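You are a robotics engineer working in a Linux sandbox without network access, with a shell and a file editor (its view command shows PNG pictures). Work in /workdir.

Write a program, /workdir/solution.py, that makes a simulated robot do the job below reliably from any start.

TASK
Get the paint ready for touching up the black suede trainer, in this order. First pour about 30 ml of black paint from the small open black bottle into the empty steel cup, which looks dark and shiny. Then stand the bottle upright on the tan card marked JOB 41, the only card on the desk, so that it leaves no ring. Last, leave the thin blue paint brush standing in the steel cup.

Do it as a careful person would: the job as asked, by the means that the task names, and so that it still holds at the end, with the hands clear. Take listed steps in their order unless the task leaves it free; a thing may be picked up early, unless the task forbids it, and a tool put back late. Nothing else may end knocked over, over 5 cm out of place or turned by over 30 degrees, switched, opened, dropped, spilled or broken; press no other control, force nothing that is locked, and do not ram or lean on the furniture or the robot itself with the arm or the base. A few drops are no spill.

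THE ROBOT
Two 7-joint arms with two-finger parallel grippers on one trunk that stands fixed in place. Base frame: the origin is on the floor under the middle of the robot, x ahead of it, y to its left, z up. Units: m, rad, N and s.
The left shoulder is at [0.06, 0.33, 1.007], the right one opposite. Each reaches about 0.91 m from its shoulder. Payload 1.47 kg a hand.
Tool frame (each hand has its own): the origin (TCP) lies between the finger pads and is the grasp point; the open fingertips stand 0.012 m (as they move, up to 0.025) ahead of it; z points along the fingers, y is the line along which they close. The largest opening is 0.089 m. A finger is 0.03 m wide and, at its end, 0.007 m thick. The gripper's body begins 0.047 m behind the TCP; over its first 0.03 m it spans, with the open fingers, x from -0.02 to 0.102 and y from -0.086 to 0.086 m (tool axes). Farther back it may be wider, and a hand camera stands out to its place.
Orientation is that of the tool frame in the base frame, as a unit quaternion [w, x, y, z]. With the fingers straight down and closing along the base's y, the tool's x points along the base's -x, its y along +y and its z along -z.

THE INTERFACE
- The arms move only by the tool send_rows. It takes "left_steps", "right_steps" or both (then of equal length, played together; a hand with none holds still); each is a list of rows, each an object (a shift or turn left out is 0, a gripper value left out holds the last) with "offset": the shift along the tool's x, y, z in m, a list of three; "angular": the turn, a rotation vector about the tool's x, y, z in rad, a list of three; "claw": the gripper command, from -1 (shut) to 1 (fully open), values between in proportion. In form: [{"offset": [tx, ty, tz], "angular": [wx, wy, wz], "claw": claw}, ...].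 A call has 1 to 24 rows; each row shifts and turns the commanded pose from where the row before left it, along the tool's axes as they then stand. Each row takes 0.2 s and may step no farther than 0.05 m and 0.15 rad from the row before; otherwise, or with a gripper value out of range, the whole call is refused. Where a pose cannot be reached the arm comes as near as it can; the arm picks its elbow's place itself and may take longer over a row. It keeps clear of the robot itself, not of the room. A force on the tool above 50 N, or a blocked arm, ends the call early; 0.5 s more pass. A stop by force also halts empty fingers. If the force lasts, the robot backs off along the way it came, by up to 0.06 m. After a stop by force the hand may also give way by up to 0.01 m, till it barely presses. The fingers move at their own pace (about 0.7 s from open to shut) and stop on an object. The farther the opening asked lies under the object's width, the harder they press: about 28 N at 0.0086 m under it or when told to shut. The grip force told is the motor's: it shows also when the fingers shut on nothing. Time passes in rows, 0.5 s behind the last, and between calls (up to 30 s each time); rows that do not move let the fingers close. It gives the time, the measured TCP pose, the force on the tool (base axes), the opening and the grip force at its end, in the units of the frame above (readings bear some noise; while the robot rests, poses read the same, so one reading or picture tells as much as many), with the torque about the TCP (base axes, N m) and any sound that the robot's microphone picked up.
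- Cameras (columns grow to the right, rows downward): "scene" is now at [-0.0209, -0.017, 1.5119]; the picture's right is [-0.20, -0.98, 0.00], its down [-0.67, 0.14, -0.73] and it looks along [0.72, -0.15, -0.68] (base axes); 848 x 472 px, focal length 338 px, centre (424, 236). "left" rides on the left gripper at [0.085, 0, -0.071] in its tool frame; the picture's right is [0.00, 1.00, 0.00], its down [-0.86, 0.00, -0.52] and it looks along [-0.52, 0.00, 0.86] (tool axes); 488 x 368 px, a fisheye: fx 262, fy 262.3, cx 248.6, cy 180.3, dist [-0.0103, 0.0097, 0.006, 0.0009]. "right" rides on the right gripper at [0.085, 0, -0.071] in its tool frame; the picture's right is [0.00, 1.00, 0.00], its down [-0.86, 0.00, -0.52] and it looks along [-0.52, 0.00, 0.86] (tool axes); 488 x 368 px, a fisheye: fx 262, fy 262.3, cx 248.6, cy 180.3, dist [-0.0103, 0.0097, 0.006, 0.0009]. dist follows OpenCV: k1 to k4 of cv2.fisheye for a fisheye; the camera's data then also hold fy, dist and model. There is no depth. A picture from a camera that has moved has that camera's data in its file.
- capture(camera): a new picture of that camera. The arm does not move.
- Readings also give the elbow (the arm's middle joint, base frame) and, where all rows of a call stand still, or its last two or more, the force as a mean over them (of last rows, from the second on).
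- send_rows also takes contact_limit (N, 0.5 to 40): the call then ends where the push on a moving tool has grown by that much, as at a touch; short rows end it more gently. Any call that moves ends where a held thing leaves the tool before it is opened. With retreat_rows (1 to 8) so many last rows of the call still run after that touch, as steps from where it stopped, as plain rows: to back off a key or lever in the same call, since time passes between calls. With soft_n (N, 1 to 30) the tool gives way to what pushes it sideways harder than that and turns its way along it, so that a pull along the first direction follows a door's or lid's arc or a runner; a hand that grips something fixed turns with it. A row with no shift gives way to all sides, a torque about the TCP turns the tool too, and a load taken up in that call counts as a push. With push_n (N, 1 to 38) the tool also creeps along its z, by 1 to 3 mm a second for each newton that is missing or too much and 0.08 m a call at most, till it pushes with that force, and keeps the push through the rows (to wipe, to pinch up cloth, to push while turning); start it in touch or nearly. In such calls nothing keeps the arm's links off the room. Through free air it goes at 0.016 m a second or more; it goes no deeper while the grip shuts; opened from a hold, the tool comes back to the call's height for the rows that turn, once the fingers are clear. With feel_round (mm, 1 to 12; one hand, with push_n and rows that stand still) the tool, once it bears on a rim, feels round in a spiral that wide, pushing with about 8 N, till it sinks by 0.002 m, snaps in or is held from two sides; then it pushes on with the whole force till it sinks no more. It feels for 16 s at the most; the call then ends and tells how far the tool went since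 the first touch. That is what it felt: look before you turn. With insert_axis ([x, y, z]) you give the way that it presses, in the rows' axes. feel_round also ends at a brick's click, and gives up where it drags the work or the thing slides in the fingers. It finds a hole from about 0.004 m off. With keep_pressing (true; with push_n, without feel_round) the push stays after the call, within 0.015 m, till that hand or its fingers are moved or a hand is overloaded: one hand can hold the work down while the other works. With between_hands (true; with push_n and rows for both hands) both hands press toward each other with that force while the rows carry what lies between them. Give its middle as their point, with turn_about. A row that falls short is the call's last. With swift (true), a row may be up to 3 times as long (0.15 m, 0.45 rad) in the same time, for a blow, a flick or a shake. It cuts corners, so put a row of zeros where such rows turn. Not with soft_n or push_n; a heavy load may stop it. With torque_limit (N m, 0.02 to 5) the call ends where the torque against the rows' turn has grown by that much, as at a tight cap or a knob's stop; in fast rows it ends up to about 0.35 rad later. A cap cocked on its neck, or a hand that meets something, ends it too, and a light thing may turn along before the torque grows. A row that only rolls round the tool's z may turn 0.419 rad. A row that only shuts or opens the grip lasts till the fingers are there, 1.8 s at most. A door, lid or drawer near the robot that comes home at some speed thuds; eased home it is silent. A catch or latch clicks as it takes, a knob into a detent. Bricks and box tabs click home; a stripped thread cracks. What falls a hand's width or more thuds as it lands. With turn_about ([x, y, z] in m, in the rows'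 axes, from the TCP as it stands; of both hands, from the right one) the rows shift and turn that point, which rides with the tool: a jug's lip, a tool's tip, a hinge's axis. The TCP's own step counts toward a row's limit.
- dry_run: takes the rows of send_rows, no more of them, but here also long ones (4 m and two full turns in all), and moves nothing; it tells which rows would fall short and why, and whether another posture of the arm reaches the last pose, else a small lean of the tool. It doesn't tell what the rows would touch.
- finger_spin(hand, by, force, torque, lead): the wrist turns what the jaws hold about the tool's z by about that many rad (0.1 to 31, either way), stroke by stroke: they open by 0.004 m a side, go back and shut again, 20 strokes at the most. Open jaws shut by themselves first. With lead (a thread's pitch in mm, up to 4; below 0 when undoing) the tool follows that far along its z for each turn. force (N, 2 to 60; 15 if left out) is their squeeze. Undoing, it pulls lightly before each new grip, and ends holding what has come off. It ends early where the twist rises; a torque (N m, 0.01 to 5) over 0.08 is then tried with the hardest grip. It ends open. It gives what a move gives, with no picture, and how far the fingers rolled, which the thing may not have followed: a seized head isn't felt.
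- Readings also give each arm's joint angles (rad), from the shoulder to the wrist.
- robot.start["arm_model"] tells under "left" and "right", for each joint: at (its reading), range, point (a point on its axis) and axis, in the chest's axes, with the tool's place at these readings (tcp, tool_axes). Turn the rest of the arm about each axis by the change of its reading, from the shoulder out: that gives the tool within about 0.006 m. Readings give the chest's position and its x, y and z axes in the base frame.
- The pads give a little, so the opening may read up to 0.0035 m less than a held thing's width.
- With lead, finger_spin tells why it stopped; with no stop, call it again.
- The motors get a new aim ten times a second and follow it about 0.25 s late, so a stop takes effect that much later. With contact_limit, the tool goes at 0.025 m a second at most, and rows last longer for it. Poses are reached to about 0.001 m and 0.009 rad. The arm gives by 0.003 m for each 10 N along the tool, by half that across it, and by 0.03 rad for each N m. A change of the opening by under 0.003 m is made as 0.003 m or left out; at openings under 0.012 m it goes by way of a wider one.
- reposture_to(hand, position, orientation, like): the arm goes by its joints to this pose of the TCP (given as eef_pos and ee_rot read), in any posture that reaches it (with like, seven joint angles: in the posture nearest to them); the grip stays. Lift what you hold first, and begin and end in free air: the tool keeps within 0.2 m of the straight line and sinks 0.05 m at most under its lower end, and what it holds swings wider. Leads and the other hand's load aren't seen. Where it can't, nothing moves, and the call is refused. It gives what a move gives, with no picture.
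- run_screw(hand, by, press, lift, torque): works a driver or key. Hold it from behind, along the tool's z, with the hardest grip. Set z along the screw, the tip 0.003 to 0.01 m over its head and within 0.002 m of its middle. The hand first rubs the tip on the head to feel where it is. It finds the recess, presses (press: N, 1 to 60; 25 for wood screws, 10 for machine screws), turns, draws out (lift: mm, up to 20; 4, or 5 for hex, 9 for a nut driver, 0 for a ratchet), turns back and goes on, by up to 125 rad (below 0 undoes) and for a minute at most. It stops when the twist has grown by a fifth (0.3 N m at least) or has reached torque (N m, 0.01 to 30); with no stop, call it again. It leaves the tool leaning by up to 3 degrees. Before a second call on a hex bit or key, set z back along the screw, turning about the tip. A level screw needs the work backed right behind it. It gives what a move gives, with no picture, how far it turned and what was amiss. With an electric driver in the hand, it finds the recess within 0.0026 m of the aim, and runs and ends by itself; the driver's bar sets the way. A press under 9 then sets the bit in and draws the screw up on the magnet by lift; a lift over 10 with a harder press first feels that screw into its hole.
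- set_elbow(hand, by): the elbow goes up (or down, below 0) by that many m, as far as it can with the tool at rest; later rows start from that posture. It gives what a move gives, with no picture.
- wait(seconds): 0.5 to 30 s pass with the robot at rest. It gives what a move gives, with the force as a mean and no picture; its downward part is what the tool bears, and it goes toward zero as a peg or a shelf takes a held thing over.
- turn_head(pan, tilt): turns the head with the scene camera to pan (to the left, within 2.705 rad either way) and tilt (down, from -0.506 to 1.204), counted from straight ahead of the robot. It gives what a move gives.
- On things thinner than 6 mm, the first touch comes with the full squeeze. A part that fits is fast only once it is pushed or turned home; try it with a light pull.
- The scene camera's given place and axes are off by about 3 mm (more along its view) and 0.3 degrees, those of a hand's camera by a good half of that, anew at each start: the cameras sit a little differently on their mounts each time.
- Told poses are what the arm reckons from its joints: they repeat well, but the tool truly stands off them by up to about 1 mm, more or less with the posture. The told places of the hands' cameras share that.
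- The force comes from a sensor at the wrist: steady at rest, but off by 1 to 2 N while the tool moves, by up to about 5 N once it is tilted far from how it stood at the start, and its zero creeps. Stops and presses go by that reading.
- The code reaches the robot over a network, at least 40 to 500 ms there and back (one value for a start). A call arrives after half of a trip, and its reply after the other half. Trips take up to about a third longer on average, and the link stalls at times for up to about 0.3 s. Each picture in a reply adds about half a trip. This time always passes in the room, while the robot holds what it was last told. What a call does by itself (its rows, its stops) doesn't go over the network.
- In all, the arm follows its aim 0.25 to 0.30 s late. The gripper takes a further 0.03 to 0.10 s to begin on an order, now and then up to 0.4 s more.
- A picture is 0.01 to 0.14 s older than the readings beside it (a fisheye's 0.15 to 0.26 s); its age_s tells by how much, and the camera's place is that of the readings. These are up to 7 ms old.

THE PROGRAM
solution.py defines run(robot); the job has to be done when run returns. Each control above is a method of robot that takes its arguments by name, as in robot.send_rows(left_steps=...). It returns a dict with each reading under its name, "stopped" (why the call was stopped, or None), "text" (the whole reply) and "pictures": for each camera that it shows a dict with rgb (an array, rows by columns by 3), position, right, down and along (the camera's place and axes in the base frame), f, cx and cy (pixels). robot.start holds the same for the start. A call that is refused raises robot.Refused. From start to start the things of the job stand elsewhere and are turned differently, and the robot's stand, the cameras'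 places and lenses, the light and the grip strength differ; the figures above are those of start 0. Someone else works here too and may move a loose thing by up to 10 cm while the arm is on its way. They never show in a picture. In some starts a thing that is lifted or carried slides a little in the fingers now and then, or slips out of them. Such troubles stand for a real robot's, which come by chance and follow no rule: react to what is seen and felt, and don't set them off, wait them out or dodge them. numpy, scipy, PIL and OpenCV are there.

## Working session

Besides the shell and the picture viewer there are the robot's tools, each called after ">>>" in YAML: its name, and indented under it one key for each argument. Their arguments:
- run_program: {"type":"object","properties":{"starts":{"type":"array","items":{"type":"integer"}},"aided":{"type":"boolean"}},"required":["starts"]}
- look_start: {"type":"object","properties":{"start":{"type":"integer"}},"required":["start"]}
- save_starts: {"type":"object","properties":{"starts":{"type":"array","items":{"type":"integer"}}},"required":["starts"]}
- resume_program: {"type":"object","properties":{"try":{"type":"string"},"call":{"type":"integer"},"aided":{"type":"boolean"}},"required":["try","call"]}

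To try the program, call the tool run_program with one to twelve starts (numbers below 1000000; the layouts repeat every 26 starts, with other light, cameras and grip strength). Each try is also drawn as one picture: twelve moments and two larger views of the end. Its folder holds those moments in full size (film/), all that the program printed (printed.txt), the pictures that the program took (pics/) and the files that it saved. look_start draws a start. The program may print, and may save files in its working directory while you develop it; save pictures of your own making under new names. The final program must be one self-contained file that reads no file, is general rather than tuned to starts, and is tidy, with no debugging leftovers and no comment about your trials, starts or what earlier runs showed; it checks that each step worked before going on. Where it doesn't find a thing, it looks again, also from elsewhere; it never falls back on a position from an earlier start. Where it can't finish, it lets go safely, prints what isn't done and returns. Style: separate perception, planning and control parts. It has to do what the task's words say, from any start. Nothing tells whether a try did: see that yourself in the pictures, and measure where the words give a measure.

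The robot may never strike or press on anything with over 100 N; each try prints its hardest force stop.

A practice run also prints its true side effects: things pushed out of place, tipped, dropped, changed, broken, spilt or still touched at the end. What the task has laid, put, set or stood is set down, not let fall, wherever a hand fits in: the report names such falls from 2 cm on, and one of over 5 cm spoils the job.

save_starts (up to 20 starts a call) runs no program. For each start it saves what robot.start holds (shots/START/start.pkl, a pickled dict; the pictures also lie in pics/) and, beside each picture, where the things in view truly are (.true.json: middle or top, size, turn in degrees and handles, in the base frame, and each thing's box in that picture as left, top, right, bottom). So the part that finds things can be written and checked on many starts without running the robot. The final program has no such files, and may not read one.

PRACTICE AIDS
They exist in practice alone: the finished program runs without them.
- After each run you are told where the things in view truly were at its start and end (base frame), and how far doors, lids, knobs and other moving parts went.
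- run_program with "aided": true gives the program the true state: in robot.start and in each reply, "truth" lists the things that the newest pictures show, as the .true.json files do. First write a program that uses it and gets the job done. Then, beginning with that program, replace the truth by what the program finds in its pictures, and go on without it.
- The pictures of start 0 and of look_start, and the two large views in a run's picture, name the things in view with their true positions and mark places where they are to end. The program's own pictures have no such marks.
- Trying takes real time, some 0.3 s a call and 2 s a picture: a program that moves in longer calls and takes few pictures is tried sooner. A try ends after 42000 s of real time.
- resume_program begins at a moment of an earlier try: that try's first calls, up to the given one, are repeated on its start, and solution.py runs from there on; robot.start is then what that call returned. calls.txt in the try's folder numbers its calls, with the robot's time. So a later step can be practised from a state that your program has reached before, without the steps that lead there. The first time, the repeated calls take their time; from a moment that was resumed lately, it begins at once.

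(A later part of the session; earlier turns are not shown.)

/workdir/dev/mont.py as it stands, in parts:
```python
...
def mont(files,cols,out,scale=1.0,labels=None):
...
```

```bash
cd /workdir && cat src/b_perception.py
```

```text
# ======================================================================================
# Perception
# ======================================================================================

def box_points(xs, ys, zs):
    return np.array(list(product(*(np.linspace(*span, 4) for span in (xs, ys, zs)))))


def hand_parts(opening):
    """Point sets, in tool axes, whose outlines hide the scene from the hand's own camera."""
    half, tip = opening / 2, fingertip_reach(opening)
    parts = [box_points((-0.03, 0.034), (-0.056, 0.056), (-0.075, -0.049))]
    for side in (-1, 1):
        parts.append(box_points((-0.016, 0.016), (side * (half - 0.002), side * (half + 0.012)), (-0.03, tip + 0.002)))
        parts.append(np.vstack([
            box_points((-0.016, 0.016), (side * (half - 0.002), side * (half + 0.02)), (-0.04, -0.02)),
            box_points((-0.01, 0.01), (side * 0.02, side * knuckle_span(opening)), (-0.07, -0.048))]))
    return parts


class View:
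    """One picture of a hand's fisheye camera, with the tool's pose at that moment."""

    def __init__(self, picture, tool, hiding):
        self.rgb = np.asarray(picture["rgb"], np.float32)
        self.tool = tool
        self.eye = np.array(picture["position"], float)
        self.axes = np.array([picture[name] for name in ("right", "down", "along")], float)
        self.focal = np.array([picture["f"], picture["fy"]])
        self.centre = np.array([picture["cx"], picture["cy"]])
        self.dist = np.array(picture["dist"], float)
        self.shade = np.log(cv2.GaussianBlur(self.rgb.mean(2), (0, 0), 0.7) + 8)
        height, width = self.shade.shape
        self.clear = np.zeros((height, width), np.float32)
        cv2.circle(self.clear, tuple(int(c) for c in self.centre), int(1.07 * self.focal[0]), 1, -1)
        self.clear[:2] = self.clear[-2:] = self.clear[:, :2] = self.clear[:, -2:] = 0
        for part in hiding:
            cv2.fillConvexPoly(self.clear, cv2.convexHull(self.project(tool.world(part)).astype(np.int32)), 0)

    def _bend(self, angle):
        return 1 + np.polyval(self.dist[::-1], angle * angle) * angle * angle

    def project(self, points):
        v = (points - self.eye) @ self.axes.T
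        off = np.hypot(v[..., 0], v[..., 1]) + 1e-9
        angle = np.arctan2(off, v[..., 2])
        return v[..., :2] * (angle * self._bend(angle) / off)[..., None] * self.focal + self.centre

    def rays(self, pixels):
        x = (pixels - self.centre) / self.focal
        bent = np.linalg.norm(x, axis=-1, keepdims=True) + 1e-9
        angle = bent
        for _ in range(6):
            angle = bent / self._bend(angle)
        return np.concatenate([x * np.sin(angle) / bent, np.cos(angle)], -1) @ self.axes

    def on_plane(self, pixels, z):
        """Where the rays through these pixels meet the level plane at z."""
        rays = self.rays(pixels)
        return self.eye + rays * (self.eye[2] - z) / np.maximum(-rays[..., 2:], 0.05)

    def sample(self, image, points):
        """The image's values at a 2-d array of points, and where nothing of the hand hides them."""
        pixels = self.project(points).astype(np.float32)
        return (cv2.remap(image, pixels, None, cv2.INTER_LINEAR),
                cv2.remap(self.clear, pixels, None, cv2.INTER_LINEAR) > 0.99)


def plane_grid(low, high, z, step):
    xs, ys = np.meshgrid(np.arange(low[0], high[0], step), np.arange(low[1], high[1], step), indexing="ij")
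    return np.dstack([xs, ys, np.full_like(xs, z)])


# ---- The desk and what stands on it, by stereo between overlapping views ----

def halved(view):
    return cv2.resize(np.dstack([view.shade, view.clear]), None, fx=0.5, fy=0.5, interpolation=cv2.INTER_AREA)


def stereo_points(view, partners):
    """The point seen at each pixel of the halved picture, and where that is trustworthy."""
    def local_mean(image):
        return cv2.GaussianBlur(image, (0, 0), 1.6)

    def spread(image, mean):
        return np.sqrt(np.maximum(local_mean(image * image) - mean * mean, 0) + 0.008 ** 2)

    def slopes(stride):
        us, vs = ((np.arange(n // stride) * stride + (stride - 1) / 2) * 2 + 0.5 for n in (width, height))
        rays = view.rays(np.dstack(np.meshgrid(us, vs)))
        return rays / np.maximum(-rays[..., 2:], 0.2), rays[..., 2] < -0.35

    own = halved(view)
    height, width = own.shape[:2]
    a = own[..., 0].copy()
    mean_a = local_mean(a)
    spread_a = spread(a, mean_a)
    others = [halved(partner) for partner in partners]
    step = 0.055
    nearness = np.arange(1 / (view.eye[2] + 0.05), 1 / 0.17, step)
    coarse = slopes(4)[0]
    fit = np.zeros((len(nearness), height, width), np.float32)
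    for layer, near in enumerate(nearness):
        scores = []
        for partner, image in zip(partners, others):
            pixels = ((partner.project(view.eye + coarse / near) - 0.5) / 2).astype(np.float32)
            warped = cv2.remap(image, cv2.resize(pixels, (width, height)), None, cv2.INTER_LINEAR)
            b = warped[..., 0].copy()
            mean_b = local_mean(b)
            alike = (local_mean(a * b) - mean_a * mean_b) / (spread_a * spread(b, mean_b))
            alike -= np.clip(np.abs(mean_a - mean_b) - 0.25, 0, 1)
            scores.append(np.where(warped[..., 1] > 0.99, np.maximum(alike, 0), np.float32(0.2)))
        score = (np.sum(scores, 0) - 0.7 * np.min(scores, 0)) / (len(scores) - 0.7)
        fit[layer] = 0.5 * (score + cv2.GaussianBlur(score, (0, 0), 2.5))
    best = np.clip(fit.argmax(0), 1, len(nearness) - 2)
    before, peak, after = (np.take_along_axis(fit, best[None] + k, 0)[0] for k in (-1, 0, 1))
    near = nearness[best] + step * np.clip(0.5 * (after - before) / np.maximum(2 * peak - before - after, 1e-4), -1, 1)
    fine, downward = slopes(1)
    return view.eye + fine / near[..., None], downward & (own[..., 1] > 0.99) & (peak > 0.4)


def point_cloud(views):
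    """Surface points on which at least three views agree and through which few others look."""
    maps = []
    for view in views:
        nearest = sorted(views, key=lambda other: np.linalg.norm(other.eye - view.eye))
        maps.append(stereo_points(view, nearest[1:5]))
    cloud = []
    for view, (points, good) in zip(views, maps):
        points = points[good & (points[..., 2] > 0.4)]
        agree, deny = np.zeros(len(points)), np.zeros(len(points))
        for other, (seen, known) in zip(views, maps):
            if other is not view:
                pixels = np.rint((other.project(points) - 0.5) / 2).astype(int)
                col, row = np.clip(pixels, 0, np.array(known.shape[::-1]) - 1).T
                rise = np.where(known[row, col], seen[row, col, 2] - points[:, 2], np.inf)
                agree += np.abs(rise) < 0.008
                deny += rise < -0.025
        cloud.append(points[(agree >= 2) & (agree >= deny)])
    return np.vstack(cloud)


class DeskMap:
    """The desk's height, where its top is, and how high things stand on or beside it."""
    LOW, HIGH, CELL, LAYERS = np.array([0.05, -0.8]), np.array([1.25, 0.8]), 0.005, 80

    def __init__(self, views):
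        cloud = point_cloud(views)
        cloud = cloud[((cloud[:, :2] > self.LOW) & (cloud[:, :2] < self.HIGH - self.CELL)).all(1)]
        if len(cloud) < 5000:
            raise Trouble("the desk was not seen")
        counts, edges = np.histogram(cloud[:, 2], np.arange(0.4, 1.1, 0.004))
        self.z = edges[counts.argmax()] + 0.002
        for _ in range(3):
            self.z = float(np.median(cloud[np.abs(cloud[:, 2] - self.z) < 0.006, 2]))
        self.grid = plane_grid(self.LOW + self.CELL / 2, self.HIGH, self.z, self.CELL)
        cloud = cloud[cloud[:, 2] > self.z - 0.012]
        layers = np.clip(np.rint((cloud[:, 2] - self.z) / self.CELL), 0, self.LAYERS - 1).astype(int)
        hits = np.zeros(self.grid.shape[:2] + (self.LAYERS,), np.float32)
        np.add.at(hits, (*self.cells(cloud), layers), 1)
        solid = (hits > 0) & (ndimage.uniform_filter(hits, 3, mode="constant") * 27 >= 8)
        self.seen = solid.any(2)
        top = np.where(self.seen, (self.LAYERS - 1 - solid[..., ::-1].argmax(2)) * self.CELL, 0)
        self.height = ndimage.grey_closing(top, 3)
        self.top = self._outline(views)

    def cells(self, points):
        index = ((points[..., :2] - self.LOW) / self.CELL).astype(int)
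        return tuple(np.moveaxis(np.clip(index, 0, np.array(self.grid.shape[:2]) - 1), -1, 0))

    def _outline(self, views):
        """The top is the convex stretch around the connected cells seen at the desk's height."""
        labels, _ = ndimage.label(ndimage.binary_opening(self.seen & (self.height < 0.012), iterations=2))
        sizes = np.bincount(labels.ravel())
        sizes[0] = 0
        hull = cv2.convexHull(np.argwhere(labels == sizes.argmax())[:, ::-1].astype(np.int32))
        return cv2.fillConvexPoly(np.zeros(self.seen.shape, np.uint8), hull, 1) > 0

    def erase(self, point, radius):
        """Take out a loose thing that is tracked on its own."""
        self.height[np.linalg.norm(self.grid[..., :2] - point[:2], axis=2) < radius] = 0


# ---- The cup's rim and the bottle's mouth ----

@dataclass(frozen=True)
class Ring:
    """A round opening: a bright line (a steel rim) or the edge of a dark hole."""
    radius: float
    height: float
    bright_line: bool

    def strength(self, shade_at, width):
        """How much a spot looks like the ring; shade_at(d) gives the shade d farther out."""
        inner, outer = shade_at(-width), shade_at(width)
        if self.bright_line:
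            return shade_at(0.0) - 0.75 * np.maximum(inner, outer) - 0.25 * np.minimum(inner, outer)
        return 0.6 * (outer - inner)


CUP_RIM = Ring(RIM_RADIUS, CUP_HEIGHT, True)
BOTTLE_MOUTH = Ring(MOUTH_RADIUS, BOTTLE_HEIGHT, False)


def ring_scores(view, ring, grid, step):
    """For each cell of a level grid, how well the ring fits around it, and whether that shows."""
    def moved(image, by):
        shift = np.float32([[1, 0, by[1] / step], [0, 1, by[0] / step]])
        return cv2.warpAffine(image, shift, image.shape[::-1], flags=cv2.INTER_LINEAR | cv2.WARP_INVERSE_MAP)

    shade, clear = view.sample(view.shade, grid)
    clear = ndimage.minimum_filter(clear, 5).astype(np.float32)
    total, count = 0, 0
    directions = circle(20)
    for out in directions:
        shown = moved(clear, out * ring.radius)
        strength = ring.strength(lambda d: moved(shade, out * (ring.radius + d)), 0.0035)
        total = total + shown * np.tanh(strength / 0.15)
        count = count + shown
    score = total / np.maximum(count, 0.8 * len(directions))
    if not ring.bright_line:
        size = int(2.2 * ring.radius / step)
        score *= np.clip((np.log(110.0) - cv2.blur(shade, (size, size))) / 0.6, 0, 1)
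    return score, count > 0.7 * len(directions)


def search_ring(views, ring, desk, near=None, within=0.13):
    """The likeliest centres of the ring over the desk, best first, each with its score."""
    step = 0.002
    low, high = (desk.LOW, desk.HIGH) if near is None else (near[:2] - within - 0.04, near[:2] + within + 0.04)
    grid = plane_grid(low, high, desk.z + ring.height, step)
    total, count = 0, 0
    for view in views:
        score, shown = ring_scores(view, ring, grid, step)
        shown &= np.linalg.norm(grid[..., :2] - view.eye[:2], axis=2) < 1.2 * (view.eye[2] - grid[..., 2])
        total = total + shown * (ndimage.maximum_filter(score, 3) if len(views) > 1 else score)
        count = count + shown
    score = total / (count + (0.1 if len(views) == 1 else 1.0))
    score *= ndimage.binary_dilation(desk.top, iterations=12)[desk.cells(grid)]
    if near is not None:
        score *= np.linalg.norm(grid[..., :2] - near[:2], axis=2) < within
    peaks = np.argwhere((score == ndimage.maximum_filter(score, 15)) & (score > 0.2))
    return sorted(((grid[i, j], float(score[i, j])) for i, j in peaks), key=lambda peak: -peak[1])[:4]


def fit_ring(view, ring, centre, axes=np.eye(3), slack=0.004):
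    """The ring's exact centre and radius in its plane, and the share of it that was seen."""
    directions = circle(60)
    offsets = np.arange(-slack, slack, 0.0002)
    radius, share = ring.radius, 0.0
    for _ in range(3):
        width = max(0.001, 2.0 * np.linalg.norm(view.eye - centre) / view.focal[0]) + 0.0008 * ring.bright_line
        radii = radius + offsets

        def spokes(d):
            return view.sample(view.shade, centre + (directions @ axes.T)[:, None] * (radii + d)[None, :, None])

        strength = ring.strength(lambda d: spokes(d)[0], width)
        strength = ndimage.gaussian_filter(strength, (0.7, 1.5), mode=("wrap", "nearest"))
        found = radii[strength.argmax(1)]
        usable = (spokes(0.0)[1].mean(1) > 0.9) & (strength.max(1) > 0.04)
        if usable.sum() < 15:
            return centre, radius, 0.0
        model = np.column_stack([directions[:, :2], np.ones(len(directions))])
        fit = np.array([0.0, 0.0, np.median(found[usable])])
        for scale in (0.003, 0.002, 0.001, 0.0006, 0.0005):
            weight = usable / (1 + ((model @ fit - found) / scale) ** 2)
            fit = np.linalg.lstsq(model * weight[:, None], found * weight, rcond=None)[0]
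        centre, radius = centre + axes[:, :2] @ fit[:2], fit[2]
        share = float(np.mean(usable & (np.abs(model @ fit - found) < 0.0005 + width / 4)))
    return centre, radius, share


def find_ring(view, ring, desk, near, within=0.13):
    """The foot of the thing with this ring, from one near view; None where it does not show."""
    for centre, score in search_ring([view], ring, desk, near, within):
        centre, radius, share = fit_ring(view, ring, centre)
        if score > 0.35 and share > 0.55 and abs(radius - ring.radius) < 0.002:
            return at_height(centre, desk.z)
    return None


# ---- The card ----

@dataclass
class Card:
    centre: np.ndarray
    heading: float

    def margin(self, point):
        """How far a point lies inside the card's nearest edge."""
        along, across = level(np.array([self.heading, self.heading + np.pi / 2])) @ (point - self.centre)
        return float(np.min(CARD_SIZE / 2 - np.abs([along, across])))


def cards_in(view, desk):
    """Tan, card-sized rectangles that lie alone on the dark desk."""
    red, green, blue = np.moveaxis(cv2.GaussianBlur(view.rgb, (0, 0), 0.8), 2, 0)
    tan = (red > 70) & (red > 1.22 * blue) & (green > 1.06 * blue) & (red > 0.98 * green) & (red < 1.45 * green)
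    tan = cv2.morphologyEx((tan * view.clear).astype(np.uint8), cv2.MORPH_OPEN, np.ones((3, 3), np.uint8))
    cards = []
    for outline in cv2.findContours(tan, cv2.RETR_EXTERNAL, cv2.CHAIN_APPROX_NONE)[0]:
        if len(outline) < 50:
            continue
        points = view.on_plane(outline[:, 0].astype(float), desk.z + CARD_THICKNESS)[:, :2].astype(np.float32)
        (x, y), size, angle = cv2.minAreaRect(points)
        card = Card(np.array([x, y, desk.z + CARD_THICKNESS]), np.radians(angle + 90 * (size[0] < size[1])))
        if np.abs(np.sort(size)[::-1] - CARD_SIZE).max() > 0.011 or cv2.contourArea(points) < 0.85 * np.prod(size):
            continue
        inside = view.sample(view.shade, (card.centre + 0.025 * circle(24))[None])[0]
        around, shown = view.sample(view.shade, (card.centre + 0.08 * circle(24))[None])
        if np.median(inside) - np.median(around[shown] if shown.any() else inside) > 0.4:
            cards.append(card)
    return cards


def agreed(sightings, place, within):
    """The sighting in the middle of the largest group of near ones; None if there is none."""
    def support(one):
        return sum(max(0.0, 1 - gap(place(one), place(other)) / within) for other in sightings)
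    return max(sightings, key=support, default=None)


def find_card(views, desk):
    return agreed([card for view in views for card in cards_in(view, desk)], lambda card: card.centre, 0.02)


# ---- The brush ----

@dataclass
class Brush:
    """The brush's line: the end of its handle and the way from there to its bristles."""
    butt: np.ndarray
    way: np.ndarray

    def at(self, distance):
        return self.butt + distance * self.way


def blue_mask(view):
    red, green, blue = np.moveaxis(cv2.GaussianBlur(view.rgb, (0, 0), 0.6), 2, 0)
    return (blue > 1.45 * red + 6) & (blue > 1.25 * green + 6) & (blue > 45) & (view.clear > 0)


def blue_strokes(view):
    """The pixels of each connected blue patch."""
    mask = blue_mask(view)
    count, labels = cv2.connectedComponents(cv2.dilate(mask.astype(np.uint8), np.ones((3, 3), np.uint8)))
    patches = (np.argwhere((labels == k) & mask)[:, ::-1].astype(float) for k in range(1, count))
    return [patch for patch in patches if len(patch) > 25]


def brushes_in(view, z):
    """Thin blue handles at height z; the bright ferrule tells which end has the bristles."""
    found = []
    for pixels in blue_strokes(view):
        points = view.on_plane(pixels, z)
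        middle = points.mean(0)
        _, spread, axes = np.linalg.svd(points - middle, full_matrices=False)
        way = unit(at_height(axes[0], 0.0))
        start, end = np.percentile((points - middle) @ way, [0.3, 99.7])
        if not 0.1 < end - start < HANDLE_LENGTH + 0.025 or spread[1] / np.sqrt(len(points)) > 0.004:
            continue
        beyond = np.arange(0.006, 0.03, 0.002)[None, :, None] * np.array([-1, 1])[:, None, None]
        shade, shown = view.sample(view.shade, middle + (np.array([start, end])[:, None, None] + beyond) * way)
        ends = np.median(shade, 1)
        if shown.all() and abs(ends[1] - ends[0]) > 0.2:
            way, end = (way, end) if ends[1] > ends[0] else (-way, -start)
            found.append(Brush(middle + (end - HANDLE_LENGTH) * way, way))
    return found


def find_brush(views, z):
    return agreed([brush for view in views for brush in brushes_in(view, z)], lambda brush: brush.at(0.1), 0.02)
```

```bash
cd /workdir && cat dev/sol.py dev/tab.py dev/kin.py dev/lib.py dev/t9.py dev/mp.py dev/mont.py; cat solution.py
```

```text
import glob,json,cv2,numpy as np,sys,types
S=types.ModuleType('S'); sys.modules['S']=S
for f in sorted(glob.glob('/workdir/src/*.py')): exec(compile(open(f).read(),f,'exec'),S.__dict__)
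M=np.array([[0,1,0],[-0.8562,0,-0.5165],[-0.5165,0,0.8562]])
def load(png,opening=0.0888,extra=[]):
    d=json.load(open(png[:-4]+'.json')); d['rgb']=cv2.imread(png)[...,::-1].copy()
    R=np.array([d['right'],d['down'],d['along']]).T@M; R=S.Rotation.from_matrix(R).as_matrix()
    v=S.View(d,S.Pose(np.array(d['position'])-R@S.CAMERA_AT,R),S.hand_parts(opening)+extra); v.name=png; return v
def files(run): return sorted(glob.glob(run+'/pics/*.png'),key=lambda f:(int(f.split('/')[-1].split('_')[0]),f))[3:]
def views(run,**k): return [load(f,**k) for f in files(run)]
np.set_printoptions(precision=4,suppress=True,linewidth=200)
import json,pickle,glob,numpy as np
def things(s):
    T={}
    for c in ['scene','left','right']:
        for t in json.load(open(f'shots/{s}/pics/000_{c}.true.json'))['things']:
            T.setdefault(t['name'],t)
    return T
if __name__=='__main__':
  ALL={}
  for s in range(40):
    T=things(s)
    b=T['paint brush']; a=np.radians(131-b['yaw']); R=np.array([[np.cos(a),-np.sin(a)],[np.sin(a),np.cos(a)]])
    def loc(t): return R@(np.array(t['centre'][:2])-b['centre'][:2])+[0.558,0.117]
    if s<28: print(s,'yaw',b['yaw'],'brush',b['centre'][:2],'bot',T['black paint bottle']['centre'][:2],'cup',T['steel cup']['centre'][:2],'card',T['job board']['centre'][:2],'| desk frame',*[np.round(loc(T[n]),3) for n in ['black paint bottle','steel cup','job board']])
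    for n,t in T.items(): ALL.setdefault(n,[]).append((np.round(loc(t),3),t['centre'][2],t.get('size'),t.get('yaw',0)+131-b['yaw']))
  for n,v in ALL.items(): print(n,len(v),v[0], np.ptp([x[0] for x in v],axis=0).round(3))
import numpy as np
from scipy.spatial.transform import Rotation as Rot
class Chain:
    def __init__(s,m,origin):
        s.at=np.array(m['at']); s.lo,s.hi=np.array(m['range']).T
        s.pt=np.array(m['point'])+origin; s.ax=np.array(m['axis']); s.ax/=np.linalg.norm(s.ax,axis=1)[:,None]
        s.tcp=np.array(m['tcp'])+origin; s.R=Rot.from_matrix(np.array(m['tool_axes']).T).as_matrix()
        s.K=np.array([np.cross(np.eye(3),a) for a in s.ax])
    def fk(s,q):
        q=np.atleast_2d(q); n=len(q); R=np.tile(np.eye(3),(n,1,1)); t=np.zeros((n,3)); P=np.zeros((n,7,3)); A=np.zeros((n,7,3))
        for i in range(7):
            P[:,i]=R@s.pt[i]+t; A[:,i]=R@s.ax[i]; d=(q[:,i]-s.at[i])[:,None,None]
            R=R@(np.eye(3)+np.sin(d)*s.K[i]+(1-np.cos(d))*(s.K[i]@s.K[i])); t=P[:,i]-R@s.pt[i]
        return R@s.tcp+t,R@s.R,P,A
    def ik(s,p,R,q,it=60):
        q=np.array(np.broadcast_to(q,(len(p),7)))
        for k in range(it):
            pp,RR,P,A=s.fk(q)
            e=np.c_[p-pp,0.3*Rot.from_matrix(R@RR.transpose(0,2,1)).as_rotvec()]
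            J=np.concatenate([np.cross(A,pp[:,None]-P),0.3*A],2).transpose(0,2,1)
            dq=(J.transpose(0,2,1)@np.linalg.solve(J@J.transpose(0,2,1)+4e-4*np.eye(6),e[...,None]))[...,0]
            dq/=np.maximum(1,np.abs(dq).max(1)/0.3)[:,None]
            q=np.clip(q+dq,s.lo+0.05,s.hi-0.05)
        return q,np.linalg.norm(e,axis=1)
import numpy as np, pickle, cv2
from scipy.spatial.transform import Rotation as Rot
def qR(q): return Rot.from_quat([q[1],q[2],q[3],q[0]]).as_matrix()
def Rq(R):
    x,y,z,w=Rot.from_matrix(R).as_quat(); return [float(w),float(x),float(y),float(z)]
def unit(v): v=np.asarray(v,float); return v/np.linalg.norm(v)
def frame(z,xh):
    z=unit(z); x=unit(np.asarray(xh,float)-z*np.dot(xh,z)); return np.c_[x,np.cross(z,x),z]
def hp(head,pitch,up=True):
    "tool pointing along heading, pitched down; camera on the upper/far side"
    h=np.array([np.cos(head),np.sin(head),0]); z=h*np.cos(pitch)+np.array([0,0,-np.sin(pitch)]); x=h*np.sin(pitch)+np.array([0,0,np.cos(pitch)])
    return frame(z,x if up else -x)
class B:
    def __init__(s,robot): s.r=robot; s.last=robot.start
    def pose(s,h): return np.array(s.last[h+'_eef_pos']),qR(s.last[h+'_ee_rot'])
    def call(s,name,**k):
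        r=getattr(s.r,name)(**k); s.last={**s.last,**r}
        if r.get('stopped'): print('STOP',name,r['stopped'])
        return r
    def move(s,h,p,R=None,step=0.04,ang=0.12,claw=None,**k):
        p0,R0=s.pose(h); R=R0 if R is None else R; p=np.asarray(p,float)
        rv=Rot.from_matrix(R0.T@R).as_rotvec()
        n=int(max(1,np.ceil(np.linalg.norm(p-p0)/step),np.ceil(np.linalg.norm(rv)/ang)))
        rows=[]
        for i in range(n):
            Ri=R0@Rot.from_rotvec(rv*i/n).as_matrix()
            row={'offset':(Ri.T@(p-p0)/n).tolist(),'angular':(rv/n).tolist()}
            if claw is not None: row['claw']=claw
            rows.append(row)
        for i in range(0,n,24): r=s.call('send_rows',**{h+'_steps':rows[i:i+24]},**k)
        p1,R1=s.pose(h)
        print('move',h,p.round(3),'err',(p1-p).round(4),round(Rot.from_matrix(R1.T@R).magnitude(),4),'t',r['time_s'],'q',r[h+'_joint angles'])
        return r
import numpy as np
from scipy.spatial.transform import Rotation as Rot
class Chain:
    def __init__(s,m,origin):
        s.at=np.array(m['at']); s.lo,s.hi=np.array(m['range']).T
        s.pt=np.array(m['point'])+origin; s.ax=np.array(m['axis']); s.ax/=np.linalg.norm(s.ax,axis=1)[:,None]
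        s.tcp=np.array(m['tcp'])+origin; s.R=Rot.from_matrix(np.array(m['tool_axes']).T).as_matrix()
        s.K=np.array([np.cross(np.eye(3),a) for a in s.ax])
    def fk(s,q):
        q=np.atleast_2d(q); n=len(q); R=np.tile(np.eye(3),(n,1,1)); t=np.zeros((n,3)); P=np.zeros((n,7,3)); A=np.zeros((n,7,3))
        for i in range(7):
            P[:,i]=R@s.pt[i]+t; A[:,i]=R@s.ax[i]; d=(q[:,i]-s.at[i])[:,None,None]
            R=R@(np.eye(3)+np.sin(d)*s.K[i]+(1-np.cos(d))*(s.K[i]@s.K[i])); t=P[:,i]-R@s.pt[i]
        return R@s.tcp+t,R@s.R,P,A
    def ik(s,p,R,q,it=60):
        q=np.array(np.broadcast_to(q,(len(p),7)))
        for k in range(it):
            pp,RR,P,A=s.fk(q)
            e=np.c_[p-pp,0.3*Rot.from_matrix(R@RR.transpose(0,2,1)).as_rotvec()]
            J=np.concatenate([np.cross(A,pp[:,None]-P),0.3*A],2).transpose(0,2,1)
            dq=(J.transpose(0,2,1)@np.linalg.solve(J@J.transpose(0,2,1)+4e-4*np.eye(6),e[...,None]))[...,0]
            dq/=np.maximum(1,np.abs(dq).max(1)/0.3)[:,None]
            q=np.clip(q+dq,s.lo+0.05,s.hi-0.05)
        return q,np.linalg.norm(e,axis=1)
r_=np.radians
def claw(w): return float(np.clip(2*w/0.0888-1,-1,1))
def look_R(d,up=(0,0,1)):
    "tool orientation whose camera looks along d with picture-up toward up"
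    a=unit(d); dn=-unit(np.asarray(up,float)-a*np.dot(up,a)); r=np.cross(dn,a)
    M=np.array([[0,1,0],[-0.8562,0,-0.5165],[-0.5165,0,0.8562]])
    return Rot.from_matrix(np.c_[r,dn,a]@M).as_matrix()
CAM=np.array([0.085,0,-0.071])
class B2(B):
    def __init__(s,robot):
        B.__init__(s,robot)
        try: s.T={t['name']:t for t in robot.start['truth']}
        except KeyError: s.T={}
    def rep(s,h,p,R,like=None):
        k={'like':list(like)} if like is not None else {}
        r=s.call('reposture_to',hand=h,position=list(map(float,p)),orientation=Rq(R),**k); print('rep',h,r[h+'_eef_pos'],r[h+'_joint angles'],r['time_s']); return r
    def grip(s,h,c):
        r=s.call('send_rows',**{h+'_steps':[{'claw':c}]}); print('grip',h,r[h+'_gripper_width'],r[h+'_grasp_force']); return r
    def weigh(s,h,t=5,n=1):
        for i in range(n):
            r=s.call('wait',seconds=t); print('  w',r['time_s'],r['left_mean force'],r['right_mean force'])
        return r[h+'_mean force'][2]
    def snap(s,c,name):
        r=s.call('capture',camera=c); pickle.dump({k:v for k,v in s.last.items()},open(name+'.pkl','wb')); return r['pictures'][c]
    def look(s,h,eye,at,up=(0,0,1),rep=False):
        R=look_R(np.asarray(at)-eye,up); p=np.asarray(eye)-R@CAM
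        return s.rep(h,p,R) if rep else s.move(h,p,R)
    def tr(s,n):
        for t in s.last.get('truth',[]):
            if t['name']==n: return t
import sys,time,pickle; sys.path.insert(0,'dev')
from sol import *; from tab import things; from mont import mont
mm=lambda v:np.round(np.array(v)*1000,1).tolist()
for s in [13, 15, 23, 20, 17, 22]:
    V=views(f'runs/008_start{s}')[:16]; T=things(s); t=time.time(); D=S.DeskMap(V); pickle.dump(D.__dict__,open(f'dev/desk{s}.pkl','wb')); t1=time.time()-t
    print(s,'z',round(D.z,4),'t',round(t1,1))
    for n,r in [('black paint bottle',S.BOTTLE_MOUTH),('steel cup',S.CUP_RIM)]:
        t=time.time(); print('  ',n,[(mm(c[:2]-T[n]['centre'][:2]),round(k,2)) for c,k in S.search_ring(V,r,D)],round(time.time()-t,1))
    cs=[c for v in V for c in S.cards_in(v,D)]; c=S.find_card(V,D); print('   card',len(cs),mm(c.centre-T['job board']['centre']),round(np.degrees(c.heading)-T['job board']['yaw']),max(S.gap(x.centre,c.centre) for x in cs))
    bs=[c for v in V for c in S.brushes_in(v,D.z+0.008)]; b=S.find_brush(V,D.z+0.008); print('   brush',len(bs),mm(b.at(0.0925)-T['paint brush']['centre']),round(np.degrees(S.heading_of(b.way))-T['paint brush']['yaw'],1),max(S.gap(x.butt,b.butt) for x in bs))
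ims=[]
for v in [V[0],load('runs/005_start0/pics/017_left.png',0.0476)]:
    im=v.rgb[...,::-1].astype(np.uint8); im[v.clear==0,2]=200; ims.append(im)
ims.append(cv2.resize((np.dstack([D.top*100,D.seen*80,np.clip(D.height*1500,0,255)])).astype(np.uint8)[::-1,::-1],None,fx=1.5,fy=1.5))
mont(ims,3,'dev/m.png',1)
import sys,glob; sys.path.insert(0,'dev')
from mont import *
run=glob.glob(f'runs/{sys.argv[1]}*')[0]; sel=eval('slice(%s)'%sys.argv[2].replace(':',',')) if ':' in sys.argv[2] else None
fs=[f for f in sorted(glob.glob(run+'/pics/*.png'),key=lambda f:(int(f.split('/')[-1].split('_')[0]),f))]
fs=fs[sel] if sel else [fs[int(i)] for i in sys.argv[2].split(',')]
g=float(sys.argv[5]) if len(sys.argv)>5 else 1
ims=[(255*(cv2.imread(f)/255.)**g).astype(np.uint8) for f in fs]
mont(ims,int(sys.argv[3]),'dev/m.png',float(sys.argv[4]),[f.split('/')[-1] for f in fs])
import sys,cv2,numpy as np
def mont(files,cols,out,scale=1.0,labels=None):
    ims=[]
    for i,f in enumerate(files):
        im=cv2.imread(f) if isinstance(f,str) else f.copy()
        if scale!=1: im=cv2.resize(im,None,fx=scale,fy=scale,interpolation=cv2.INTER_AREA if scale<1 else cv2.INTER_CUBIC)
        if labels: cv2.putText(im,str(labels[i]),(3,14),0,0.5,(0,255,255),1,cv2.LINE_AA)
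        ims.append(im)
    h=max(i.shape[0] for i in ims);w=max(i.shape[1] for i in ims)
    rows=(len(ims)+cols-1)//cols
    M=np.zeros((rows*h,cols*w,3),np.uint8)
    for i,im in enumerate(ims): M[i//cols*h:i//cols*h+im.shape[0],i%cols*w:i%cols*w+im.shape[1]]=im
    cv2.imwrite(out,M)
import numpy as np, pickle, cv2
from scipy.spatial.transform import Rotation as Rot
def qR(q): return Rot.from_quat([q[1],q[2],q[3],q[0]]).as_matrix()
def Rq(R):
    x,y,z,w=Rot.from_matrix(R).as_quat(); return [float(w),float(x),float(y),float(z)]
def unit(v): v=np.asarray(v,float); return v/np.linalg.norm(v)
def frame(z,xh):
    z=unit(z); x=unit(np.asarray(xh,float)-z*np.dot(xh,z)); return np.c_[x,np.cross(z,x),z]
def hp(head,pitch,up=True):
    "tool pointing along heading, pitched down; camera on the upper/far side"
    h=np.array([np.cos(head),np.sin(head),0]); z=h*np.cos(pitch)+np.array([0,0,-np.sin(pitch)]); x=h*np.sin(pitch)+np.array([0,0,np.cos(pitch)])
    return frame(z,x if up else -x)
class B:
    def __init__(s,robot): s.r=robot; s.last=robot.start
    def pose(s,h): return np.array(s.last[h+'_eef_pos']),qR(s.last[h+'_ee_rot'])
    def call(s,name,**k):
        r=getattr(s.r,name)(**k); s.last={**s.last,**r}
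        if r.get('stopped'): print('STOP',name,r['stopped'])
        return r
    def move(s,h,p,R=None,step=0.04,ang=0.12,claw=None,**k):
        p0,R0=s.pose(h); R=R0 if R is None else R; p=np.asarray(p,float)
        rv=Rot.from_matrix(R0.T@R).as_rotvec()
        n=int(max(1,np.ceil(np.linalg.norm(p-p0)/step),np.ceil(np.linalg.norm(rv)/ang)))
        rows=[]
        for i in range(n):
            Ri=R0@Rot.from_rotvec(rv*i/n).as_matrix()
            row={'offset':(Ri.T@(p-p0)/n).tolist(),'angular':(rv/n).tolist()}
            if claw is not None: row['claw']=claw
            rows.append(row)
        for i in range(0,n,24): r=s.call('send_rows',**{h+'_steps':rows[i:i+24]},**k)
        p1,R1=s.pose(h)
        if 0: print('move',h,p.round(3),'err',(p1-p).round(4),round(Rot.from_matrix(R1.T@R).magnitude(),4),'t',r['time_s'],'q',r[h+'_joint angles'])
        return r
import numpy as np
from scipy.spatial.transform import Rotation as Rot
class Chain:
    def __init__(s,m,origin):
        s.at=np.array(m['at']); s.lo,s.hi=np.array(m['range']).T
        s.pt=np.array(m['point'])+origin; s.ax=np.array(m['axis']); s.ax/=np.linalg.norm(s.ax,axis=1)[:,None]
        s.tcp=np.array(m['tcp'])+origin; s.R=Rot.from_matrix(np.array(m['tool_axes']).T).as_matrix()
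        s.K=np.array([np.cross(np.eye(3),a) for a in s.ax])
    def fk(s,q):
        q=np.atleast_2d(q); n=len(q); R=np.tile(np.eye(3),(n,1,1)); t=np.zeros((n,3)); P=np.zeros((n,7,3)); A=np.zeros((n,7,3))
        for i in range(7):
            P[:,i]=R@s.pt[i]+t; A[:,i]=R@s.ax[i]; d=(q[:,i]-s.at[i])[:,None,None]
            R=R@(np.eye(3)+np.sin(d)*s.K[i]+(1-np.cos(d))*(s.K[i]@s.K[i])); t=P[:,i]-R@s.pt[i]
        return R@s.tcp+t,R@s.R,P,A
    def ik(s,p,R,q,it=60):
        q=np.array(np.broadcast_to(q,(len(p),7)))
        for k in range(it):
            pp,RR,P,A=s.fk(q)
            e=np.c_[p-pp,0.3*Rot.from_matrix(R@RR.transpose(0,2,1)).as_rotvec()]
            J=np.concatenate([np.cross(A,pp[:,None]-P),0.3*A],2).transpose(0,2,1)
            dq=(J.transpose(0,2,1)@np.linalg.solve(J@J.transpose(0,2,1)+4e-4*np.eye(6),e[...,None]))[...,0]
            dq/=np.maximum(1,np.abs(dq).max(1)/0.3)[:,None]
            q=np.clip(q+dq,s.lo+0.05,s.hi-0.05)
        return q,np.linalg.norm(e,axis=1)
r_=np.radians
def claw(w): return float(np.clip(2*w/0.0888-1,-1,1))
def look_R(d,up=(0,0,1)):
    "tool orientation whose camera looks along d with picture-up toward up"
    a=unit(d); dn=-unit(np.asarray(up,float)-a*np.dot(up,a)); r=np.cross(dn,a)
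    M=np.array([[0,1,0],[-0.8562,0,-0.5165],[-0.5165,0,0.8562]])
    return Rot.from_matrix(np.c_[r,dn,a]@M).as_matrix()
CAM=np.array([0.085,0,-0.071])
class B2(B):
    def __init__(s,robot):
        B.__init__(s,robot)
        try: s.T={t['name']:t for t in robot.start['truth']}
        except KeyError: s.T={}
    def rep(s,h,p,R,like=None):
        k={'like':list(like)} if like is not None else {}
        r=s.call('reposture_to',hand=h,position=list(map(float,p)),orientation=Rq(R),**k); 0 and print('rep',h,r[h+'_eef_pos'],r[h+'_joint angles'],r['time_s']); return r
    def grip(s,h,c):
        r=s.call('send_rows',**{h+'_steps':[{'claw':c}]}); print('grip',h,r[h+'_gripper_width'],r[h+'_grasp_force']); return r
    def weigh(s,h,t=5,n=1):
        for i in range(n):
            r=s.call('wait',seconds=t); print('  w',r['time_s'],r['left_mean force'],r['right_mean force'])
        return r[h+'_mean force'][2]
    def snap(s,c,name):
        r=s.call('capture',camera=c); pickle.dump({k:v for k,v in s.last.items()},open(name+'.pkl','wb')); return r['pictures'][c]
    def look(s,h,eye,at,up=(0,0,1),rep=False):
        R=look_R(np.asarray(at)-eye,up); p=np.asarray(eye)-R@CAM
        return s.rep(h,p,R) if rep else s.move(h,p,R)
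    def tr(s,n):
        for t in s.last.get('truth',[]):
            if t['name']==n: return t
def run(robot):
    b=B2(robot); T=b.T
    C={h:Chain(robot.start['arm_model'][h],np.array(robot.start['chest position'])) for h in ['left','right']}
    def go(h,eye,head,pitch=59,rep=False):
        c=C[h]; R=hp(head,r_(pitch)); p=np.array(eye)-R@CAM
        if rep:
            v=p-c.pt[0]; q0=np.array([np.arctan2(v[1],v[0])*c.ax[0][2],0,0,1.8,0,0.8,0]); q,e=c.ik(p[None],R[None],q0); b.rep(h,p,R,q[0])
        else: b.move(h,p,R,step=0.05,ang=0.15)
        b.call('capture',camera=h)
    for i in range(8):
        y=0.30 if i%2==0 else 0.20
        go('left',[0.50+0.04*i,y+0.05,1.18],0,42+1.5*i,i==0); go('right',[0.38+0.055*i,-y,1.18],0,48+i,i==0)
    pickle.dump(T,open('truth.pkl','wb'))
    b.call('turn_head',pan=2.0,tilt=-0.4)
    b.move('left',[0.5,0.5,1.3],hp(1.0,-0.3));b.move('right',[0.5,-0.5,1.3],hp(-1.0,-0.3))
```

View /workdir/start0/pics/000_scene.png

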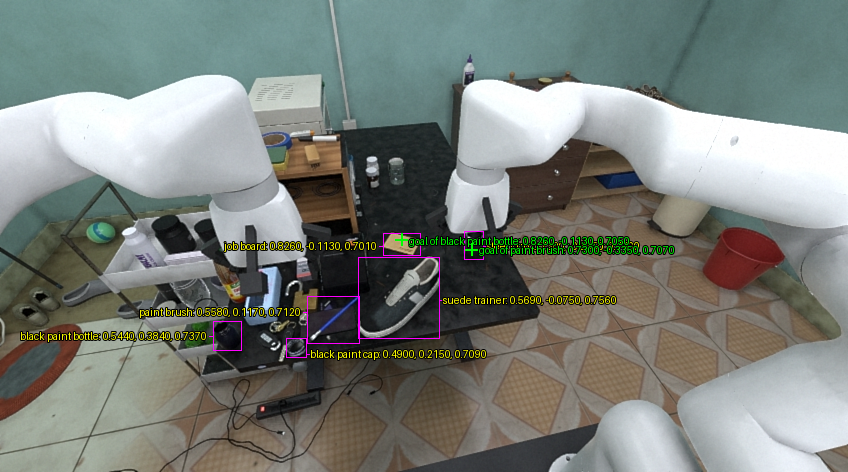

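```bash
cd /workdir && ls runs/006_start7 runs/006_start7/pics | tr '\n' ' ' ; cat runs/006_start7/calls.txt | cut -c1-110 | sed -n 1,110p
```

```text
runs/006_start7: calls.txt e_l.pkl er.pkl f2.pkl film film.png fr.pkl g0.pkl g1.pkl g2.pkl p45l.pkl p45r.pkl p55l.pkl p55r.pkl p60l.pkl p60r.pkl p64l.pkl p64r.pkl p68l.pkl p68r.pkl p72l.pkl p72r.pkl p76l.pkl p76r.pkl pics printed.txt r0.pkl r1.pkl solution.py  runs/006_start7/pics: 000_left.json 000_left.png 000_right.json 000_right.png 000_scene.json 000_scene.png 028_right.json 028_right.png 033_right.json 033_right.png 039_right.json 039_right.png 043_left.json 043_left.png 046_left.json 046_left.png 047_right.json 047_right.png 053_left.json 053_left.png 054_right.json 054_right.png 060_left.json 060_left.png 061_right.json 061_right.png 067_left.json 067_left.png 068_right.json 068_right.png 074_left.json 074_left.png 075_right.json 075_right.png 081_left.json 081_left.png 082_right.json 082_right.png 088_left.json 088_left.png 089_right.json 089_right.png 096_right.json 096_right.png 100_right.json 100_right.png 103_left.json 103_left.png 106_left.json 106_left.png 108_left.json 108_left.png 1 4.3 s reposture_to
2 7.0 s reposture_to
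3 8.6 s send_rows
4 11.2 s send_rows
5 12.9 s send_rows
6 14.3 s send_rows
7 16.5 s send_rows
8 22.0 s send_rows
9 24.1 s send_rows
10 24.9 s send_rows
11 30.3 s send_rows
12 35.7 s send_rows
13 41.1 s send_rows
14 44.3 s send_rows
15 45.5 s send_rows
16 46.7 s send_rows
17 49.5 s send_rows
18 51.9 s send_rows
19 54.1 s send_rows
20 54.2 s capture
21 56.6 s send_rows
22 59.2 s wait
23 60.9 s send_rows
24 61.0 s capture
25 62.2 s send_rows
26 64.8 s wait
27 66.6 s send_rows
28 69.0 s send_rows
29 69.1 s capture
30 71.7 s wait
31 74.9 s send_rows
32 74.9 s capture
33 80.2 s send_rows
34 80.3 s capture
35 80.5 s capture
36 82.1 s wait
37 83.7 s wait
38 85.3 s wait
39 87.1 s send_rows
40 87.2 s capture
41 87.3 s capture
42 89.0 s wait
43 90.5 s wait
44 92.1 s wait
45 93.3 s send_rows
46 93.4 s capture
47 93.6 s capture
48 95.2 s wait
49 96.8 s wait
50 98.4 s wait
51 99.4 s send_rows
52 99.5 s capture
53 99.6 s capture
54 101.2 s wait
55 102.8 s wait
56 104.4 s wait
57 105.4 s send_rows
58 105.5 s capture
59 105.6 s capture
60 107.2 s wait
61 108.8 s wait
62 110.4 s wait
63 111.4 s send_rows
64 111.5 s capture
65 111.6 s capture
66 113.2 s wait
67 114.8 s wait
68 116.4 s wait
69 117.4 s send_rows
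70 117.5 s capture
71 117.6 s capture
72 119.3 s wait
73 120.9 s wait
74 122.5 s wait
75 124.4 s send_rows
76 127.5 s send_rows
77 127.6 s capture
78 130.2 s wait
79 131.0 s send_rows
80 131.1 s capture
81 134.6 s send_rows
82 135.9 s send_rows
83 136.0 s capture
84 138.6 s send_rows
85 138.7 s capture
86 139.5 s send_rows
87 139.6 s capture
```

```bash
cd /workdir && python3 - <<'E'
import sys; sys.path.insert(0,'dev')
from mont import *
fs=['028_right','033_right','039_right','047_right','075_right','089_right','096_right','100_right','103_left','106_left','108_left','088_left']
mont([(255*(cv2.imread(f'runs/006_start7/pics/{f}.png')/255.)**0.7).astype(np.uint8) for f in fs],4,'dev/m.png',0.95,fs)
E
sed -n '/def run/,$p' runs/006_start7/solution.py; grep -v '^move' runs/006_start7/printed.txt | cut -c1-150 | tail -50
```

```text
def run(robot):
    b=B2(robot); T=b.T
    bot=np.array(T['black paint bottle']['centre']); cup=np.array(T['steel cup']['centre'])
    R=hp(r_(5),r_(65))
    b.rep('left',bot+[-0.1,0,0.25],R,[0,0,0,1.5,0,1,0])
    b.rep('right',[0.5,-0.55,1.05],hp(r_(0),r_(60)),[0,0,0,1.5,0,1,0])
    g=np.r_[bot[:2],0.742]
    b.move('left',g-R[:,2]*0.1); b.move('left',g,step=0.01); b.grip('left',-1)
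    b.move('left',g+[0,0,0.03],step=0.01); b.move('left',g+[-0.03,0,0.17],step=0.02)
    S=np.array([0.50,-0.19,0.742]); R=hp(r_(-50),r_(65))
    b.move('left',S+[0,0,0.17],R,step=0.02,ang=0.06); b.move('left',S+[0,0,0.01],step=0.02)
    r=b.move('left',S-[0,0,0.005],step=0.002,contact_limit=3); print(r['left_wrist_force'])
    b.grip('left',1); b.move('left',S-R[:,2]*0.12); b.move('left',[0.45,0.2,1.05])
    print(b.tr('black paint bottle'))
    R=hp(r_(20),r_(45)); g=np.r_[S[:2],0.735]
    b.move('right',g+[0,0,0.25]-R[:,2]*0.08,R);b.move('right',g-R[:,2]*0.08); b.snap('right','r0'); b.move('right',g,step=0.01); b.weigh('right',2); b.grip('right',-1); b.snap('right','r1')
    b.move('right',g+[0,0,0.03],step=0.01); b.weigh('right',2);b.move('right',g+[0,0,0.13],step=0.02)
    R=hp(0,r_(45))
    lip=R.T@np.array([0.018,0,0.039])
    def look(n):
        b.move('right',np.r_[cup[:2],0.85]+[-0.07,0,0],R,step=0.02,ang=0.08); b.snap('right',n+'r'); b.weigh('right',2)
    look('e')
    b.look('left',np.r_[cup[:2],0.8]+[0.02,0.19,0.12],np.r_[cup[:2],0.8]); b.snap('left','e_l')
    for a in [45,55,60,64,68,72,76]:
        Rt=hp(0,r_(45+a)); L=np.r_[cup[:2],0.792]+[-0.008,0,max(0.02,0.074*np.cos(r_(a))+0.004)]
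        b.move('right',L-Rt@lip,Rt,step=0.01,ang=0.04); b.snap('left','p%dl'%a); b.snap('right','p%dr'%a); b.weigh('right',1,3)
    Rt=hp(0,r_(90)); b.move('right',np.r_[cup[:2],0.85]-Rt@lip,Rt,step=0.01,ang=0.08)
    look('f')
    b.move('right',np.r_[cup[:2],0.85]+[-0.05,0,0],R,step=0.02,ang=0.08); b.snap('right','f2')
    b.move('right',[0.45,-0.6,0.95],R,step=0.02,ang=0.08)
    for i,e in enumerate([[0,0.002,0.12],[0,0.04,0.12],[0,0.03,0.2]]):
        b.look('left',np.r_[cup[:2],0.792]+e,np.r_[cup[:2],0.72],up=(0.6,-0.8,0)); b.snap('left','g%d'%i)
rep left [0.4302, 0.3766, 0.9872] [0.93, -1.089, -0.866, 2.634, -1.031, 1.098, 0.717] 4.3
rep right [0.5002, -0.5503, 1.0496] [-0.429, -0.272, -0.112, 2.258, 0.354, 0.726, -0.763] 7.0
grip left 0.0471 27.8
STOP send_rows stopped in row 13 (left hand): the force on the tool changed by as much as was asked; the commanded pose now lies on the row's line, as
[0.7, -0.2, 0.2]
grip left 0.0883 0.2
{'name': 'black paint bottle', 'centre': [0.495, -0.19, 0.737], 'size': [0.048, 0.048, 0.074], 'yaw': 110.0, 'tilt': 0, 'foot_top_z': [0.7, 0.774]}
  w 59.2 [0.71, -0.12, 0.03] [0.06, 0.45, 0.24]
grip right 0.0477 27.7
  w 64.8 [0.72, -0.1, -0.05] [0.09, 0.48, -0.77]
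  w 71.7 [0.14, -0.23, 0.07] [0.13, 0.81, -0.84]
  w 82.1 [0.79, -0.4, 0.02] [-0.05, 0.21, -0.74]
  w 83.7 [0.79, -0.39, 0.01] [-0.07, 0.2, -0.75]
  w 85.3 [0.78, -0.42, 0.01] [-0.09, 0.18, -0.75]
  w 89.0 [0.76, -0.41, -0.27] [-0.15, 0.08, -0.77]
  w 90.5 [0.82, -0.36, -0.27] [-0.18, 0.08, -0.78]
  w 92.1 [0.85, -0.36, -0.28] [-0.18, 0.09, -0.78]
  w 95.2 [0.78, -0.27, -0.3] [-0.17, 0.17, -0.77]
  w 96.8 [0.75, -0.25, -0.27] [-0.17, 0.16, -0.76]
  w 98.4 [0.76, -0.27, -0.28] [-0.17, 0.17, -0.77]
  w 101.2 [0.75, -0.27, -0.28] [-0.17, 0.19, -0.76]
  w 102.8 [0.76, -0.25, -0.29] [-0.17, 0.19, -0.76]
  w 104.4 [0.73, -0.23, -0.27] [-0.16, 0.2, -0.75]
  w 107.2 [0.85, -0.12, -0.08] [-0.25, 0.14, -0.69]
  w 108.8 [0.83, -0.09, -0.07] [-0.27, 0.14, -0.67]
  w 110.4 [0.8, -0.11, -0.08] [-0.26, 0.14, -0.67]
  w 113.2 [0.73, -0.09, 0.01] [-0.23, 0.12, -0.56]
  w 114.8 [0.72, -0.08, 0.02] [-0.24, 0.12, -0.56]
  w 116.4 [0.71, -0.09, 0.0] [-0.24, 0.11, -0.56]
  w 119.3 [0.68, 0.0, -0.02] [-0.3, 0.14, -0.53]
  w 120.9 [0.65, 0.02, -0.02] [-0.29, 0.12, -0.52]
  w 122.5 [0.62, 0.07, -0.03] [-0.28, 0.12, -0.49]
  w 130.2 [1.04, -0.83, -0.01] [0.24, 0.66, -0.73]
```

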